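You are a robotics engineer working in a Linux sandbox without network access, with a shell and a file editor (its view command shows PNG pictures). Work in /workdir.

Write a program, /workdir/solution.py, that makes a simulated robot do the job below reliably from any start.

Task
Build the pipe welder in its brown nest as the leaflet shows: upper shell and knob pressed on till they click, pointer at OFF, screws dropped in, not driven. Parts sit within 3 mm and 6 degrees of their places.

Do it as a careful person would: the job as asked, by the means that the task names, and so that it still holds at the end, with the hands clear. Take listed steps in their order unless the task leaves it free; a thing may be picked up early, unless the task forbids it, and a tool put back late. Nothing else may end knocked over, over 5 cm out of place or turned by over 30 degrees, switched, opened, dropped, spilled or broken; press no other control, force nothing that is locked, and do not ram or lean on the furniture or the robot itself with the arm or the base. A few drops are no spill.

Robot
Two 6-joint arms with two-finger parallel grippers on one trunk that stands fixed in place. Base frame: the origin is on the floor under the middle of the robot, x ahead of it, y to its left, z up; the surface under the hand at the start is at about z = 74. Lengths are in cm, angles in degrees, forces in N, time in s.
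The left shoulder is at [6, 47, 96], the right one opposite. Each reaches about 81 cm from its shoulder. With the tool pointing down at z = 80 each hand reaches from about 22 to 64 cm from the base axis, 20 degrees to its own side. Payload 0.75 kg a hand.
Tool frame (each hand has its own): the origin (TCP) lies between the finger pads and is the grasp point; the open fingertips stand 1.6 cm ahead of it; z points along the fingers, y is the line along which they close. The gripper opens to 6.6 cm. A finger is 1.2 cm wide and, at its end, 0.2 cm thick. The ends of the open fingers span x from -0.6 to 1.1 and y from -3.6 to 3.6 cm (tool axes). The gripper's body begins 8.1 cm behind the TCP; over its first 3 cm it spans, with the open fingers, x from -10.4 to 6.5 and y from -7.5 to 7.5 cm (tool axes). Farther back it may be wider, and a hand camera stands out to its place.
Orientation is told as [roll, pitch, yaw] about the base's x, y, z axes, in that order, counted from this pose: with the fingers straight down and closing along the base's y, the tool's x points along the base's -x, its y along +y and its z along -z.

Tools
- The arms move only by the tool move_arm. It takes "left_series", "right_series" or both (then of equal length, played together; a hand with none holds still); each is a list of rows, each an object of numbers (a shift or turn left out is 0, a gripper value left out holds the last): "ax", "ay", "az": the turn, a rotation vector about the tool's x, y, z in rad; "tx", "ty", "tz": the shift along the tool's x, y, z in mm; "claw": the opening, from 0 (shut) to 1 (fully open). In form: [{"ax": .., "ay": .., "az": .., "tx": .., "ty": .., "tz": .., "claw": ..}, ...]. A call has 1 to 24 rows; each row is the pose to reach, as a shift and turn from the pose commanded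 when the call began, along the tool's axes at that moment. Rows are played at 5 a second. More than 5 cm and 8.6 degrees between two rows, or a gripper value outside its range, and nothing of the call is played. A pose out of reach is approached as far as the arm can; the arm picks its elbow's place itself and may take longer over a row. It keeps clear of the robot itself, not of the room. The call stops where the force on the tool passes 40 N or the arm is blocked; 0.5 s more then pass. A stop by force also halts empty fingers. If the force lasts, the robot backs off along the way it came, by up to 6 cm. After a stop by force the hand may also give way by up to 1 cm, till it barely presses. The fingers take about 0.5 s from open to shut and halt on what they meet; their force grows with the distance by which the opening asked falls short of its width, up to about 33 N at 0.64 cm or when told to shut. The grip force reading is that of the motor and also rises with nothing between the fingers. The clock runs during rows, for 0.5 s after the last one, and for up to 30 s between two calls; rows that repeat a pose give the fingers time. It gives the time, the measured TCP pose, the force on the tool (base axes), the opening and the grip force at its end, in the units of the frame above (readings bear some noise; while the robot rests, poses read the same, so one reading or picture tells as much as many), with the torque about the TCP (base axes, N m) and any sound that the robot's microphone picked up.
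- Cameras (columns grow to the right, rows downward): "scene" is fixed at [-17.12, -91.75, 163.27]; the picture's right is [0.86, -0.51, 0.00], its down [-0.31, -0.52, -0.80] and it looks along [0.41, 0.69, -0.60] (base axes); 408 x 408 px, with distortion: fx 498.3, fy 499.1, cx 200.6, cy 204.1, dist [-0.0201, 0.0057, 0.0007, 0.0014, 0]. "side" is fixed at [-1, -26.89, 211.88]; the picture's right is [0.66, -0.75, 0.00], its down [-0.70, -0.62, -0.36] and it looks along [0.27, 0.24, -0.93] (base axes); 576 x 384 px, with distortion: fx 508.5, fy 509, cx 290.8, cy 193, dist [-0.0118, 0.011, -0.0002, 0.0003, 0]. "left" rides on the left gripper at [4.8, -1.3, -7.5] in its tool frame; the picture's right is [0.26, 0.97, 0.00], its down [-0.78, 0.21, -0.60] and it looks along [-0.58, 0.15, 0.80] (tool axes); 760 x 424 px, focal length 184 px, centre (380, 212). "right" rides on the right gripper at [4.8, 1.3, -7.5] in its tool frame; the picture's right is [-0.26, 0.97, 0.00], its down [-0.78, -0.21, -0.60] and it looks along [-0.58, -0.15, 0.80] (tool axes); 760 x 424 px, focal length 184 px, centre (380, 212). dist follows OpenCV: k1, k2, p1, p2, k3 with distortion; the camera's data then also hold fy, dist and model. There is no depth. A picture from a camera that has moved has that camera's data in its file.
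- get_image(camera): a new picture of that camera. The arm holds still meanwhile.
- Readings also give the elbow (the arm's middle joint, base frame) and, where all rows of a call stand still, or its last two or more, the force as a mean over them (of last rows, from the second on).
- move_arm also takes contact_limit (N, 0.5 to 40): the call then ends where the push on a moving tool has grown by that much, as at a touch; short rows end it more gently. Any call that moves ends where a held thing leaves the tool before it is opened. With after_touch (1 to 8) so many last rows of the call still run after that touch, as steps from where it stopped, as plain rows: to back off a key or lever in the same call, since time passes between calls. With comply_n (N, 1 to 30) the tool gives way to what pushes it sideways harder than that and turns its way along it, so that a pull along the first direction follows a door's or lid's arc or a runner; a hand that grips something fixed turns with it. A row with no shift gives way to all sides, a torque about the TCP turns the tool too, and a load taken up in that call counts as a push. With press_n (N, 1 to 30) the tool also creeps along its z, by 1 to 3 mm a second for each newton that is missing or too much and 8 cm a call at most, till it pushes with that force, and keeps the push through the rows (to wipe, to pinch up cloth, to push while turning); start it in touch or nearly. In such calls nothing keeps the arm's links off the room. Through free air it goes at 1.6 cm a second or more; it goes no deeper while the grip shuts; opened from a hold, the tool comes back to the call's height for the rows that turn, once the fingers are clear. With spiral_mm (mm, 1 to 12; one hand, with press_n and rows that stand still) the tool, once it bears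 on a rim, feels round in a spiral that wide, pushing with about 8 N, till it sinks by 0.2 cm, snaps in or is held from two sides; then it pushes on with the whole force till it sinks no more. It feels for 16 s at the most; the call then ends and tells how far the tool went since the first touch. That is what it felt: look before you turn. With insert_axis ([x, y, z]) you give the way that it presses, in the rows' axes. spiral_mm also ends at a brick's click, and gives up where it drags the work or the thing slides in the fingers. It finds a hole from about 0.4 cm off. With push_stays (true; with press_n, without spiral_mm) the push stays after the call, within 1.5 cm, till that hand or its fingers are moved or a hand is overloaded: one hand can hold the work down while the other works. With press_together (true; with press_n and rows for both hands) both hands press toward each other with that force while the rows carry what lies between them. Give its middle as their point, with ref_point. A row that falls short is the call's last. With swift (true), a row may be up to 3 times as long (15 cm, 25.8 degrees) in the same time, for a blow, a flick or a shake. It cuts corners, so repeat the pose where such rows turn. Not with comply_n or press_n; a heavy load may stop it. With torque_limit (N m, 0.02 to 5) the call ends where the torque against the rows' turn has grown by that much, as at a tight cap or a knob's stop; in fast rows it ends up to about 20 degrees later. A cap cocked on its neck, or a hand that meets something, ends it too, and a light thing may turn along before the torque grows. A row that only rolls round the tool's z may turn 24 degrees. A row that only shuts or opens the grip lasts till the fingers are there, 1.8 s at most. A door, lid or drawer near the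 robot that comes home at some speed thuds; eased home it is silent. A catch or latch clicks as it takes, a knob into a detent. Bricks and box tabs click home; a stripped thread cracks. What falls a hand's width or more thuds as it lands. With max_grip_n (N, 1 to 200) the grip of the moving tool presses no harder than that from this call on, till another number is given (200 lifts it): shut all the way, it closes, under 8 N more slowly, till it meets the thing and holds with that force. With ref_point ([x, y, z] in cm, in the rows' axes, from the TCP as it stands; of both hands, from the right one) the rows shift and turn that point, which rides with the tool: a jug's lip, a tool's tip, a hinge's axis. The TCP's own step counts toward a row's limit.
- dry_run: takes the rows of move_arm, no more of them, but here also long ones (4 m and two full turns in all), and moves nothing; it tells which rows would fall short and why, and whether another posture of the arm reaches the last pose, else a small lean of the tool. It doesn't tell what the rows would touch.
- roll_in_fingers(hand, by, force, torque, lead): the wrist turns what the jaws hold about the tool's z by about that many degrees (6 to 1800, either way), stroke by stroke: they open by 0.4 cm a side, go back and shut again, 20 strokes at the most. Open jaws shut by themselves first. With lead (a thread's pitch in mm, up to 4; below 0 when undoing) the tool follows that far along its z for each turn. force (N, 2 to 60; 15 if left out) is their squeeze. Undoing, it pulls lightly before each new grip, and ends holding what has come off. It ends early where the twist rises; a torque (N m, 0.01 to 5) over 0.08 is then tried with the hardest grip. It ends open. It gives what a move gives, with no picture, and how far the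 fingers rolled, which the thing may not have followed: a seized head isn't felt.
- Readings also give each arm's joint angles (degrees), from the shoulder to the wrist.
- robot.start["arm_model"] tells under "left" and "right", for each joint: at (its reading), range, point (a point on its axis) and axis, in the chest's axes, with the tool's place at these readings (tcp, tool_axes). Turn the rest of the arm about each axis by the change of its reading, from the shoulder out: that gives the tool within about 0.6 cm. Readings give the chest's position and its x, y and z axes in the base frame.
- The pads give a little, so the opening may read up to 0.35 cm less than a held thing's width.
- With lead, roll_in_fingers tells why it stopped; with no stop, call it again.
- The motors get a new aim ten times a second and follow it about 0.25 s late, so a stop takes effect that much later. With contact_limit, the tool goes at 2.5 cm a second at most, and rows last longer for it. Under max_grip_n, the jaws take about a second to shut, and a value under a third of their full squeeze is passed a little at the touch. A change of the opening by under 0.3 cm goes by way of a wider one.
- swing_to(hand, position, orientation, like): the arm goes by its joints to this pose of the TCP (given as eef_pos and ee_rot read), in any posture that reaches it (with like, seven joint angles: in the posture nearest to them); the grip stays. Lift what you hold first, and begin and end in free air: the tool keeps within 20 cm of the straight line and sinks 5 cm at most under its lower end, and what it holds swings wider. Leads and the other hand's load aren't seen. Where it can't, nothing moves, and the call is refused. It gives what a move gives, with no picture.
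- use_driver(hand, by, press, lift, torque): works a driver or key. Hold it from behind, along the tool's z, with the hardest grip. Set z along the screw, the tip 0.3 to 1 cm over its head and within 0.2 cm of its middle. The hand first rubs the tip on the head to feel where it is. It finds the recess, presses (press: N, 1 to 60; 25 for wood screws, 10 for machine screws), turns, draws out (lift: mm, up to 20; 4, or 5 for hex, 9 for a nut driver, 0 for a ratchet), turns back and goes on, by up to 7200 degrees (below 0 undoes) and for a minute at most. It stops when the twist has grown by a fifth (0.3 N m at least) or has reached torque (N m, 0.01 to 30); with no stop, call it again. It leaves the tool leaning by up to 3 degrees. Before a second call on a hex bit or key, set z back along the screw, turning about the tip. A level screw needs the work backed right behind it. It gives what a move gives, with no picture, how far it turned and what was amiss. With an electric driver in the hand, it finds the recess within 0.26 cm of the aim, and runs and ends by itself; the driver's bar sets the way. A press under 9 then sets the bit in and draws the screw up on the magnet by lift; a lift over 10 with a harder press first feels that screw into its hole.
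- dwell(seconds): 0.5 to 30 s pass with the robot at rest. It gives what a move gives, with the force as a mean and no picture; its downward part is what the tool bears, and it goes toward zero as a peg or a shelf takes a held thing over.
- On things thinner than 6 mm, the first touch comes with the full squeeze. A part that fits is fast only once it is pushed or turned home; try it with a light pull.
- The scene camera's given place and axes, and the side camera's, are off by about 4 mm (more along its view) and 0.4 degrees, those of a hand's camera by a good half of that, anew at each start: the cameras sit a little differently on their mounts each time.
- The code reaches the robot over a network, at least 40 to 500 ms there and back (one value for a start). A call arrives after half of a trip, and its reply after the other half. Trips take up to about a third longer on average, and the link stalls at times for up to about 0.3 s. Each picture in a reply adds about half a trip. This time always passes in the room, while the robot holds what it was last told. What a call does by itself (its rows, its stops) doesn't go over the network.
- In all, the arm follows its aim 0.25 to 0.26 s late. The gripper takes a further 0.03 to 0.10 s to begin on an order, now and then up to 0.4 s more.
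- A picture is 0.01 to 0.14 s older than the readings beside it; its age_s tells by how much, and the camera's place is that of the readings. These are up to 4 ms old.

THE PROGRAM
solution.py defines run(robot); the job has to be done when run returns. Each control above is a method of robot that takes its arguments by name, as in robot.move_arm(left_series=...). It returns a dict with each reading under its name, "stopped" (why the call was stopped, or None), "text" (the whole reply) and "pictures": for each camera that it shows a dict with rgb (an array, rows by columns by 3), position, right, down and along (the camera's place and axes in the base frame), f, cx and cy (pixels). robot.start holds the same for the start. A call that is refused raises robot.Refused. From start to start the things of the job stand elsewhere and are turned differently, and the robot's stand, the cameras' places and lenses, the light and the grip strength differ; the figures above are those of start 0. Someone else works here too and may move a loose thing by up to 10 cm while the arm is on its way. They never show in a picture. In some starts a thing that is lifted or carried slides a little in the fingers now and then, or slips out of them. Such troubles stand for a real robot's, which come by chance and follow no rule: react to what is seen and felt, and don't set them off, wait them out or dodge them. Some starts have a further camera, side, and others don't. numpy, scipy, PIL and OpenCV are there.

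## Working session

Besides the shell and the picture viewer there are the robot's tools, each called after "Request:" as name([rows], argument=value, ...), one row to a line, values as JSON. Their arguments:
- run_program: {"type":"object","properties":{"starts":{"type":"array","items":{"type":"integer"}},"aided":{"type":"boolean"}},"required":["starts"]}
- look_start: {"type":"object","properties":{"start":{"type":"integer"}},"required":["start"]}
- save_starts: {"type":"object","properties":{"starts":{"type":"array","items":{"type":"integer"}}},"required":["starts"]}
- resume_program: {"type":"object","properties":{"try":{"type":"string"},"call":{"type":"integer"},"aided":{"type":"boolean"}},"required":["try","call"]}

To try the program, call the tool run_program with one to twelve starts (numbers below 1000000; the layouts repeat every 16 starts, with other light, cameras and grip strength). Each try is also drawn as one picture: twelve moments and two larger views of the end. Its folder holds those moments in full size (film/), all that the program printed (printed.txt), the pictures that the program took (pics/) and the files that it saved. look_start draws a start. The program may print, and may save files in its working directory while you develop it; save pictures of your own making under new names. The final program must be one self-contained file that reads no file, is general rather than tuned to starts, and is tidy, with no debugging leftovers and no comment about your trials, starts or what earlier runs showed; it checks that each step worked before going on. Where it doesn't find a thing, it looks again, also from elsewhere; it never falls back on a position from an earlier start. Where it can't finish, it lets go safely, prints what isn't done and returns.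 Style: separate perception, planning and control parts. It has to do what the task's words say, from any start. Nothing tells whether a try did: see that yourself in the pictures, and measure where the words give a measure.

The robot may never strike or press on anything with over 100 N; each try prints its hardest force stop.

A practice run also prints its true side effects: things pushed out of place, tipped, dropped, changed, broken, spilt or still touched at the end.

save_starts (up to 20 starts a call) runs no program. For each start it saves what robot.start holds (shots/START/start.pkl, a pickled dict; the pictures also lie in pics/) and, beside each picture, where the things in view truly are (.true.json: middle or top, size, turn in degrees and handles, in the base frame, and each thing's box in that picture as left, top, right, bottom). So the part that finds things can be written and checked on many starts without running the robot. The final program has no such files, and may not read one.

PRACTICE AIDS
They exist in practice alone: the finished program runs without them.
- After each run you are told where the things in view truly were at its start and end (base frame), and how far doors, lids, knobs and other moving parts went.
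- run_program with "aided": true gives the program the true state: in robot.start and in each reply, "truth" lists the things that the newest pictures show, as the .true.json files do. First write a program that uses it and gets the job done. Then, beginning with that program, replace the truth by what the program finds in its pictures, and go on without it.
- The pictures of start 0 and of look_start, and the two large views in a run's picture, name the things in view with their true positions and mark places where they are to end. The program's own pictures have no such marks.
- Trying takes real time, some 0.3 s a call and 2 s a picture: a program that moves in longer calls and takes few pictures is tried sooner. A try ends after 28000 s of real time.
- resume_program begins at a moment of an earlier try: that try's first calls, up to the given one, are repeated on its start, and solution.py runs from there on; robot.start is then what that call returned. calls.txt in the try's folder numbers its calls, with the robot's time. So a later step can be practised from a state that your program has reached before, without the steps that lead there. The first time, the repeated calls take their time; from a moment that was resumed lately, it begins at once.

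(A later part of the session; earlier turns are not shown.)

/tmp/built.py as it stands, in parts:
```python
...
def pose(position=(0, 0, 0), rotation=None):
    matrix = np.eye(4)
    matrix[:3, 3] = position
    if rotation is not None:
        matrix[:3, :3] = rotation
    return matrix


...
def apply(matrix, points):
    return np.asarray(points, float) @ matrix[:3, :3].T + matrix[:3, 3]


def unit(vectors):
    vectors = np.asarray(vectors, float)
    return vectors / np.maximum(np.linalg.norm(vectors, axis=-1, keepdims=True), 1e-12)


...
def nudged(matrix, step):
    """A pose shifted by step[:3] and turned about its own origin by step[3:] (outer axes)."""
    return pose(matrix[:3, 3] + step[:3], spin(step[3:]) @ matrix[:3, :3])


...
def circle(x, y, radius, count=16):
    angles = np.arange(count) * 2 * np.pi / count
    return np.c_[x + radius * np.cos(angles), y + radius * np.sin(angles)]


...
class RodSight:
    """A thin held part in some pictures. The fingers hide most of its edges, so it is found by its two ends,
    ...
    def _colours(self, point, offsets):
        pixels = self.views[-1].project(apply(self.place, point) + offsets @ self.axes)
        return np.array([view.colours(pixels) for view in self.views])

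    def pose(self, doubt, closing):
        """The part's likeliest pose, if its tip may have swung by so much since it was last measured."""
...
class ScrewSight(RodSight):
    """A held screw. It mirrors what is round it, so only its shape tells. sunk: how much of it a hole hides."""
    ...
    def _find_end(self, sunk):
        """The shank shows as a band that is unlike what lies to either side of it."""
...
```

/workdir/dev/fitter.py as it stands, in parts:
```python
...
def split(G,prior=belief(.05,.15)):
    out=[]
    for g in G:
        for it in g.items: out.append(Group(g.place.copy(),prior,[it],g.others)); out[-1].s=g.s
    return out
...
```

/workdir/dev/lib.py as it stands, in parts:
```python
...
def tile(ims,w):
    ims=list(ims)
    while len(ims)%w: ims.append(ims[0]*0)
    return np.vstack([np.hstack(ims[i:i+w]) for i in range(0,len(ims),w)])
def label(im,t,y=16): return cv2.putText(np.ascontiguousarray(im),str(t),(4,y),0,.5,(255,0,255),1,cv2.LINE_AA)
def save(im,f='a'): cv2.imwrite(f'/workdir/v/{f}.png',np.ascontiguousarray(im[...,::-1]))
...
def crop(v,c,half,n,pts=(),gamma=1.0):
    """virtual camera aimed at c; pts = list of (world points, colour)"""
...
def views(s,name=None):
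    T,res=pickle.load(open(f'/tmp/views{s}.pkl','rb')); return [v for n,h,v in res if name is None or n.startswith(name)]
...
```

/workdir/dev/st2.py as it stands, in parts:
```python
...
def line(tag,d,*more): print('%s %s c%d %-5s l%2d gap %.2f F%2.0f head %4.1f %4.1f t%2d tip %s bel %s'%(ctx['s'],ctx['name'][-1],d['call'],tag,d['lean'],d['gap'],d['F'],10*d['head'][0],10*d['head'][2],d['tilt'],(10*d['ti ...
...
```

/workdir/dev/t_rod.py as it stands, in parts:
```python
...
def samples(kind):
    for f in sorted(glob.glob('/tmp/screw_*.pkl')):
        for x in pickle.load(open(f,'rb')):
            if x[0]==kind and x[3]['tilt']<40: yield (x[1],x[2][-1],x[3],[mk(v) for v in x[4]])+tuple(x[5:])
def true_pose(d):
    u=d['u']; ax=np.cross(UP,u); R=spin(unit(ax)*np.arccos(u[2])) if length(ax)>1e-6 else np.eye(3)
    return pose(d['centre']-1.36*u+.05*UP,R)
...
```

Request:
run_program(starts=[2,3,4,6,8,10], aided=true)

```text
start 2: the program ran to its end; ended at 504 s after 346 calls; force stops 0; side effects: none; picture: runs/028_start2/film.png
truly, at the start (base frame, cm): lower shell middle [30.3, 34.2, 74.9], turned -156.0 degrees; heater unit middle [45.8, 12.2, 75.8], turned 0.0 degrees; green indicator middle [42.7, -26.6, 76.2], turned -90.0 degrees; red indicator middle [42.7, -31.2, 76.2], turned -90.0 degrees; lamp keeper middle [63.0, -34.9, 74.6], turned -105.0 degrees; shaft bush middle [35.9, -23.2, 74.6], turned 17.0 degrees; dial thermostat middle [50.8, -29.1, 76.7], turned 13.0 degrees; terminal block middle [56.3, -20.1, 75.0], turned 28.0 degrees; blue capacitor middle [47.9, -0.7, 75.0], turned -85.0 degrees; rocker switch middle [38.4, -27.8, 74.8], turned -172.0 degrees; mains inlet middle [67.7, -32.4, 74.8], turned -8.0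 degrees; mica shield middle [53.4, -38.0, 76.0], turned -90.0 degrees; upper shell middle [28.2, -34.4, 74.9], turned -103.0 degrees; pointer knob middle [47.5, -36.8, 75.4], turned 108.0 degrees
truly, at the end (base frame, cm): lower shell middle [30.3, 34.2, 74.9], turned -156.0 degrees; heater unit middle [45.8, 12.2, 75.8], turned 0.0 degrees; green indicator middle [42.7, -26.6, 76.2], turned -90.0 degrees; red indicator middle [42.7, -31.2, 76.2], turned -90.0 degrees; lamp keeper middle [63.0, -34.9, 74.6], turned -105.0 degrees; shaft bush middle [35.9, -23.2, 74.6], turned 17.0 degrees; dial thermostat middle [50.8, -29.1, 76.7], turned 13.0 degrees; terminal block middle [56.3, -20.1, 75.0], turned 28.0 degrees; blue capacitor middle [47.9, -0.7, 75.0], turned -85.0 degrees; rocker switch middle [38.4, -27.8, 74.8], turned -172.0 degrees; mains inlet middle [67.7, -32.4, 74.8], turned -8.0 degrees; mica shield middle [53.4, -38.0, 76.0], turned -90.0 degrees; shell screw middle [52.7, 4.0, 75.7], turned -90.0 degrees; shell screw middle [52.7, 0.5, 75.7], turned -104.0 degrees; shell screw middle [52.7, -3.0, 75.7], turned -105.0 degrees; shell screw middle [52.7, -6.5, 75.7], turned -104.0 degrees

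start 3: the program ran to its end; ended at 563 s after 341 calls; force stops 0; side effects: none; picture: runs/028_start3/film.png
truly, at the start (base frame, cm): lower shell middle [30.7, 33.2, 74.9], turned -100.0 degrees; heater unit middle [48.5, 28.9, 76.0], turned 105.0 degrees; green indicator middle [42.7, -16.6, 76.2], turned -90.0 degrees; red indicator middle [42.7, -21.2, 76.2], turned -90.0 degrees; lamp keeper middle [23.2, -2.0, 74.6], turned -72.0 degrees; shaft bush middle [47.6, 6.2, 74.6], turned -27.0 degrees; dial thermostat middle [47.8, -22.5, 76.7], turned 51.0 degrees; terminal block middle [57.5, -6.9, 75.0], turned -38.0 degrees; blue capacitor middle [35.6, -29.9, 75.0], turned 140.0 degrees; rocker switch middle [65.0, -21.0, 74.8], turned -8.0 degrees; mains inlet middle [53.1, -10.1, 74.8], turned 12.0 degrees; mica shield middle [53.4, -28.0, 76.0], turned -90.0 degrees; upper shell middle [29.2, -17.6, 74.9], turned -100.0 degrees; pointer knob middle [44.6, -27.6, 75.4], turned -97.0 degrees; leaflet middle [72.1, 8.5, 87.3], turned -86.0 degrees
truly, at the end (base frame, cm): lower shell middle [30.7, 33.2, 74.9], turned -100.0 degrees; heater unit middle [48.5, 28.9, 76.0], turned 105.0 degrees; green indicator middle [42.7, -16.6, 76.2], turned -90.0 degrees; red indicator middle [42.7, -21.2, 76.2], turned -90.0 degrees; lamp keeper middle [23.2, -2.0, 74.6], turned -72.0 degrees; shaft bush middle [47.6, 6.2, 74.6], turned -27.0 degrees; dial thermostat middle [47.8, -22.5, 76.7], turned 51.0 degrees; terminal block middle [57.5, -6.9, 75.0], turned -38.0 degrees; blue capacitor middle [35.6, -29.9, 75.0], turned 140.0 degrees; rocker switch middle [65.0, -21.0, 74.8], turned -8.0 degrees; mains inlet middle [53.1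, -10.1, 74.8], turned 12.0 degrees; mica shield middle [53.4, -28.0, 76.0], turned -90.0 degrees; shell screw middle [52.7, 14.0, 75.7], turned -60.0 degrees; shell screw middle [52.7, 10.5, 75.7], turned -74.0 degrees; shell screw middle [52.7, 7.0, 75.7], turned -74.0 degrees; shell screw middle [52.7, 3.4, 75.7], turned -78.0 degrees

start 4: the program ran to its end; ended at 532 s after 352 calls; force stops 0; side effects: none; picture: runs/028_start4/film.png
truly, at the start (base frame, cm): lower shell middle [34.2, 28.7, 74.9], turned -173.0 degrees; heater unit middle [54.2, 30.2, 76.1], turned -12.0 degrees; lamp keeper middle [32.3, -11.8, 74.6], turned 73.0 degrees; shaft bush middle [52.3, -36.7, 75.2], turned -106.0 degrees; dial thermostat middle [54.1, -29.6, 76.7], turned 165.0 degrees; terminal block middle [54.1, -21.4, 75.0], turned -92.0 degrees; blue capacitor middle [66.3, -30.9, 75.0], turned -29.0 degrees; rocker switch middle [75.3, -32.5, 74.8], turned -171.0 degrees; mains inlet middle [43.3, -31.0, 74.8], turned 84.0 degrees; mica shield middle [58.4, -38.0, 76.0], turned -90.0 degrees; upper shell middle [34.1, -30.9, 74.9], turned -89.0 degrees; pointer knob middle [41.1, -42.7, 74.8], turned -174.0 degrees
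truly, at the end (base frame, cm): lower shell middle [34.2, 28.7, 74.9], turned -173.0 degrees; heater unit middle [54.2, 30.2, 76.1], turned -12.0 degrees; lamp keeper middle [32.3, -11.8, 74.6], turned 73.0 degrees; shaft bush middle [52.3, -36.7, 75.2], turned -106.0 degrees; dial thermostat middle [54.1, -29.6, 76.7], turned 165.0 degrees; terminal block middle [54.1, -21.4, 75.0], turned -92.0 degrees; blue capacitor middle [66.3, -30.9, 75.0], turned -29.0 degrees; rocker switch middle [75.3, -32.5, 74.8], turned -171.0 degrees; mains inlet middle [43.3, -31.0, 74.8], turned 84.0 degrees; mica shield middle [58.4, -38.0, 76.0], turned -90.0 degrees; shell screw middle [57.7, 4.0, 75.7], turned -90.0 degrees; shell screw middle [57.7, 0.5, 75.7], turned -90.0 degrees; shell screw middle [57.7, -3.1, 75.7], turned -105.0 degrees; shell screw middle [57.7, -6.5, 75.7], turned -105.0 degrees; upper shell middle [34.1, -30.9, 74.9], turned -89.0 degrees; pointer knob middle [41.1, -42.7, 74.8], turned -174.0 degrees

start 6: the program ran to its end; ended at 491 s after 340 calls; force stops 0; side effects: none; picture: runs/028_start6/film.png
truly, at the start (base frame, cm): lower shell middle [31.3, 42.9, 74.9], turned 2.0 degrees; heater unit middle [54.7, 29.2, 75.8], turned 83.0 degrees; green indicator middle [42.7, -26.6, 76.2], turned -90.0 degrees; red indicator middle [42.7, -31.2, 76.2], turned -90.0 degrees; lamp keeper middle [50.4, -18.8, 74.6], turned 121.0 degrees; shaft bush middle [62.0, -29.9, 74.6], turned 126.0 degrees; dial thermostat middle [56.6, -18.9, 76.1], turned 59.0 degrees; terminal block middle [46.5, -29.4, 75.6], turned -26.0 degrees; blue capacitor middle [25.9, -22.7, 75.0], turned -132.0 degrees; rocker switch middle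 [43.2, -23.4, 75.2], turned -30.0 degrees; mains inlet middle [60.8, -34.4, 74.8], turned 5.0 degrees; mica shield middle [53.4, -38.0, 76.0], turned -90.0 degrees; upper shell middle [28.5, -33.3, 74.9], turned -87.0 degrees; pointer knob middle [33.3, -44.3, 74.8], turned -160.0 degrees; leaflet middle [70.6, -2.9, 87.3], turned -89.0 degrees; black test plug middle [47.1, -55.0, 74.6], turned -90.0 degrees
truly, at the end (base frame, cm): lower shell middle [31.3, 42.9, 74.9], turned 2.0 degrees; heater unit middle [54.7, 29.2, 75.8], turned 83.0 degrees; green indicator middle [42.7, -26.6, 76.2], turned -90.0 degrees; red indicator middle [42.7, -31.2, 76.2], turned -90.0 degrees; lamp keeper middle [50.4, -18.8, 74.6], turned 121.0 degrees; shaft bush middle [62.0, -29.9, 74.6], turned 126.0 degrees; dial thermostat middle [56.6, -18.9, 76.1], turned 59.0 degrees; terminal block middle [46.5, -29.4, 75.6], turned -26.0 degrees; blue capacitor middle [25.9, -22.7, 75.0], turned -132.0 degrees; rocker switch middle [43.2, -23.4, 75.2], turned -30.0 degrees; mains inlet middle [60.8, -34.4, 74.8], turned 5.0 degrees; mica shield middle [53.4, -38.0, 76.0], turned -90.0 degrees; shell screw middle [52.7, 4.0, 75.7], turned -105.0 degrees; shell screw middle [52.7, 0.5, 75.7], turned -165.0 degrees; shell screw middle [52.7, -3.0, 75.7], turned -90.0 degrees; shell screw middle [52.7, -6.5, 75.7], turned -90.0 degrees

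start 8: the program ran to its end; ended at 486 s after 332 calls; force stops 0; side effects: none; picture: runs/028_start8/film.png
truly, at the start (base frame, cm): lower shell middle [30.8, 32.6, 74.9], turned 174.0 degrees; heater unit middle [36.4, 15.2, 75.9], turned 8.0 degrees; green indicator middle [42.7, -36.6, 76.2], turned -90.0 degrees; red indicator middle [42.7, -41.2, 76.2], turned -90.0 degrees; lamp keeper middle [25.5, -29.7, 74.6], turned -149.0 degrees; shaft bush middle [63.3, -46.6, 74.6], turned -110.0 degrees; dial thermostat middle [38.3, -51.1, 76.4], turned 112.0 degrees; terminal block middle [61.8, -31.3, 75.0], turned 74.0 degrees; blue capacitor middle [52.2, -26.8, 75.0], turned 19.0 degrees; rocker switch middle [57.4, -36.9, 75.1], turned -45.0 degrees; mains inlet middle [25.4, -20.0, 74.8], turned 70.0 degrees; mica shield middle [53.4, -48.0, 76.0], turned -90.0 degrees; upper shell middle [29.2, -43.3, 74.9], turned -89.0 degrees; pointer knob middle [47.4, -52.7, 75.4], turned -164.0 degrees; leaflet middle [69.6, -5.0, 87.3], turned -80.0 degrees; black test plug middle [47.1, -65.0, 74.6], turned -90.0 degrees
truly, at the end (base frame, cm): lower shell middle [30.8, 32.6, 74.9], turned 174.0 degrees; heater unit middle [36.4, 15.2, 75.9], turned 8.0 degrees; green indicator middle [42.7, -36.6, 76.2], turned -90.0 degrees; red indicator middle [42.7, -41.2, 76.2], turned -90.0 degrees; lamp keeper middle [25.5, -29.7, 74.6], turned -149.0 degrees; shaft bush middle [63.3, -46.6, 74.6], turned -110.0 degrees; dial thermostat middle [38.3, -51.1, 76.4], turned 112.0 degrees; terminal block middle [61.8, -31.3, 75.0], turned 74.0 degrees; blue capacitor middle [52.2, -26.8, 75.0], turned 19.0 degrees; rocker switch middle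 [57.4, -36.9, 75.1], turned -45.0 degrees; mains inlet middle [25.4, -20.0, 74.8], turned 70.0 degrees; mica shield middle [53.4, -48.0, 76.0], turned -90.0 degrees; shell screw middle [52.7, -9.5, 75.7], turned -163.0 degrees; shell screw middle [52.7, -13.0, 75.7], turned -98.0 degrees; shell screw middle [52.9, -16.1, 75.9], turned -123.0 degrees; shell screw middle [52.7, -20.0, 75.7], turned -59.0 degrees

start 10: the program ran to its end; ended at 594 s after 333 calls; force stops 0; side effects: none; picture: runs/028_start10/film.png
truly, at the start (base frame, cm): lower shell middle [33.0, 40.2, 74.9], turned -102.0 degrees; heater unit middle [55.0, 22.7, 75.8], turned -65.0 degrees; green indicator middle [47.7, -21.6, 76.2], turned -90.0 degrees; red indicator middle [47.7, -26.2, 76.2], turned -90.0 degrees; lamp keeper middle [61.5, -12.2, 74.6], turned 168.0 degrees; shaft bush middle [62.9, -22.2, 74.6], turned -85.0 degrees; dial thermostat middle [53.5, -22.8, 76.7], turned -152.0 degrees; terminal block middle [51.4, -37.5, 75.6], turned -27.0 degrees; blue capacitor middle [55.0, -39.8, 74.4], turned 91.0 degrees; rocker switch middle [67.8, -37.8, 74.8], turned -177.0 degrees; mains inlet middle [30.3, -5.6, 74.8], turned -99.0 degrees; mica shield middle [58.4, -33.0, 76.0], turned -90.0 degrees; upper shell middle [34.0, -29.4, 74.9], turned -94.0 degrees; pointer knob middle [46.9, -31.0, 75.4], turned -126.0 degrees
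truly, at the end (base frame, cm): lower shell middle [33.0, 40.2, 74.9], turned -102.0 degrees; heater unit middle [55.0, 22.7, 75.8], turned -65.0 degrees; green indicator middle [47.7, -21.6, 76.2], turned -90.0 degrees; red indicator middle [47.7, -26.2, 76.2], turned -90.0 degrees; lamp keeper middle [61.5, -12.2, 74.6], turned 168.0 degrees; shaft bush middle [62.9, -22.2, 74.6], turned -85.0 degrees; dial thermostat middle [53.5, -22.8, 76.7], turned -152.0 degrees; terminal block middle [51.4, -37.5, 75.6], turned -27.0 degrees; blue capacitor middle [55.0, -39.8, 74.4], turned 91.0 degrees; rocker switch middle [67.8, -37.8, 74.8], turned -177.0 degrees; mains inlet middle [30.3, -5.6, 74.8], turned -99.0 degrees; mica shield middle [58.4, -33.0, 76.0], turned -90.0 degrees; shell screw middle [57.7, 5.5, 75.7], turned -75.0 degrees; shell screw middle [57.7, 2.0, 75.7], turned -75.0 degrees; shell screw middle [57.7, -1.5, 75.7], turned -75.0 degrees; shell screw middle [57.7, -5.0, 75.7], turned -90.0 degrees
```

```bash
cd /workdir; python - <<'EOF'
import numpy as np,cv2,glob
np.set_printoptions(precision=2,suppress=True,linewidth=160)
A=np.array([[float(x) for x in l.split()[3:18]] for f in glob.glob('runs/028_*/log.txt') for l in open(f) if 'CLOSE' in l]); print(A.shape)
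ev=np.abs(A[:,7])>=.18; print(A[ev])
im=np.full((700,800,3),255,np.uint8)
P=lambda x,z:(int(550+x*500),int(650+z*500))
for x in np.arange(-1,.41,.2): cv2.line(im,P(x,0),P(x,-1.2),(220,220,220)); cv2.putText(im,'%.1f'%x,P(x,.06),0,.4,(0,0,0))
for z in np.arange(-1.2,.01,.2): cv2.line(im,P(-1,z),P(.4,z),(220,220,220)); cv2.putText(im,'%.1f'%z,P(-1.09,z),0,.4,(0,0,0))
for a,e in zip(A,ev):
    cv2.circle(im,P(a[4],a[6]),5 if e else 3,(0,0,255) if e else (0,0,0) if a[10]<.39 else (0,160,0) if a[10]<.455 else (255,0,0),-1)
    if e: cv2.line(im,P(a[4],a[6]),P(a[4]+a[7],a[6]+a[9]),(0,0,255))
cv2.imwrite('/workdir/v/a.png',im)
EOF
```

```text
(658, 15)
[[ 8.    4.    7.    1.   -0.64  0.02 -0.59 -0.43  0.33 -0.2   0.21  0.1   0.    4.    0.55]]
```

View /workdir/v/a.png

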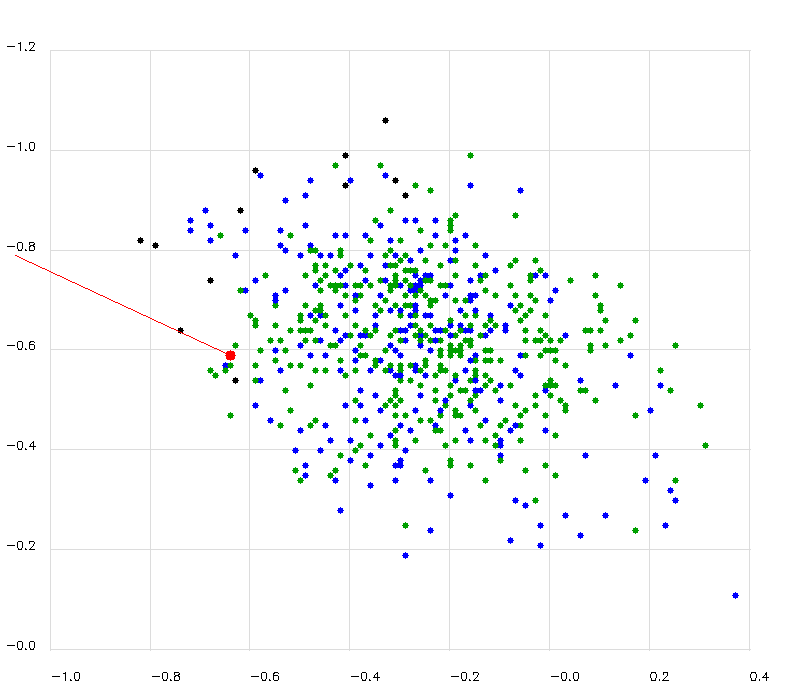

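```bash
cd /workdir/dev && cat > t_rod2.py <<'EOF'
from t_rod import *
OPP=np.array([[.25,.25,.25],[.7,-.7,0],[.45,.45,-.9]])
def find_end(S,sunk=0.0,noise=14.,side_off=.25,lum=.25,pr=.3):
    OPP[0]=lum
    span=(S.HEAD[2]-sunk)*S.slant
    rises,sides=np.arange(max(span-.6,.3),-1.0,-S.STEP),np.arange(-.7,.71,S.STEP)
    middles=np.stack(np.broadcast_arrays(sides[:,None]*(1-rises/max(span,.7)),rises),-1)
    left,*inner,right=(S._colours(sunk*UP,middles+[x,0])@OPP.T for x in (-side_off,-.06,0,.06,side_off))
    inner=np.mean(inner,0); between=right-left
    share=np.clip(np.sum((inner-left)*between,-1)/(np.sum(between**2,-1)+1),0.1,0.9)
    ground=left+share[...,None]*between
    part=(rises>.15)&(rises<.8)
    steel=np.median(inner[:,:,part],(0,2))[:,None]
    contrast=steel-ground; c2=np.sum(contrast**2,-1); n2=noise**2+.15*np.sum(between**2,-1)
    votes=(np.clip(np.sum((inner-ground)*contrast,-1)/(c2+1),0,1)-.5)*c2/(c2+n2)*2
    votes=votes.mean(0)
    sums=np.cumsum(votes,1)*S.STEP
    scores=sums-pr*rises**2-.2*sides[:,None]**2
    k=np.unravel_index(scores.argmax(),scores.shape)
    side,end=k
    return middles[k],float(votes[side,max(end-12,0):end+1].mean()-votes[side,end:end+12].mean())
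def cases():
    rng=np.random.default_rng(0); out=[]
    for s,n,d,V,place,held,tries in samples('rod'):
        if d['gap']<.3: continue
        T=true_pose(d); P=nudged(T@pose([0,0,2.56]),np.r_[rng.normal(0,.05,3),np.radians(rng.normal(0,3,2)),0])@pose([0,0,-2.56])
        S=RodSight(V,P); eye=V[-1].eye; r=unit(apply(P,S.HEAD/2)-eye); p,q=P[:3,3],T[:3,3]
        out.append((s,n,d,S,T,S.axes@(eye+(q-eye)*((p-eye)@r)/((q-eye)@r)-p)))
    return out
def show(C,E,idx):
    ims=[label(crop(C[i][3].views[-1],apply(C[i][3].place,[0,0,1.0]),1.9,240,[([C[i][3].place[:3,3]+(E[i,:2]+C[i][5])@C[i][3].axes],(255,0,0)),([C[i][4][:3,3]],(0,0,255))],.8),'%d %s c%d %.2f q%.2f'%(C[i][0],C[i][1],C[i][2]['call'],E[i,1],E[i,2])) for i in idx]
    save(tile(ims,6))
if __name__=='__main__':
    C=cases()
    def ev(f):
        E=np.array([np.r_[e-c[5],q] for c in C for e,q in [f(c[3])]]); m=np.median(E[:,1])
        return E,'med %.3f mad %.3f  >.12: %d  >.2: %d  across>.25: %d'%(m,np.median(abs(E[:,1]-m))*1.48,(abs(E[:,1]-m)>.12).sum(),(abs(E[:,1]-m)>.2).sum(),(abs(E[:,0])>.25).sum())
    print(len(C),'old',ev(lambda S:ScrewSight._find_end(S,0))[1])
    for kw in ({},{'noise':8},{'noise':22},{'lum':.12},{'lum':.45},{'side_off':.3},{'pr':.6}): print(kw,ev(lambda S:find_end(S,**kw))[1])
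    E,_=ev(find_end); show(C,E,np.argsort(-abs(E[:,1]-np.median(E[:,1])))[:24])
EOF
python t_rod2.py
```

```text
183 old med 0.008 mad 0.070  >.12: 18  >.2: 4  across>.25: 2
{} med 0.039 mad 0.055  >.12: 12  >.2: 4  across>.25: 4
{'noise': 8} med 0.039 mad 0.056  >.12: 13  >.2: 5  across>.25: 4
{'noise': 22} med 0.037 mad 0.053  >.12: 12  >.2: 5  across>.25: 5
{'lum': 0.12} med 0.039 mad 0.053  >.12: 11  >.2: 4  across>.25: 3
{'lum': 0.45} med 0.040 mad 0.057  >.12: 13  >.2: 7  across>.25: 5
{'side_off': 0.3} med 0.039 mad 0.060  >.12: 11  >.2: 4  across>.25: 6
{'pr': 0.6} med 0.036 mad 0.054  >.12: 11  >.2: 3  across>.25: 5
```

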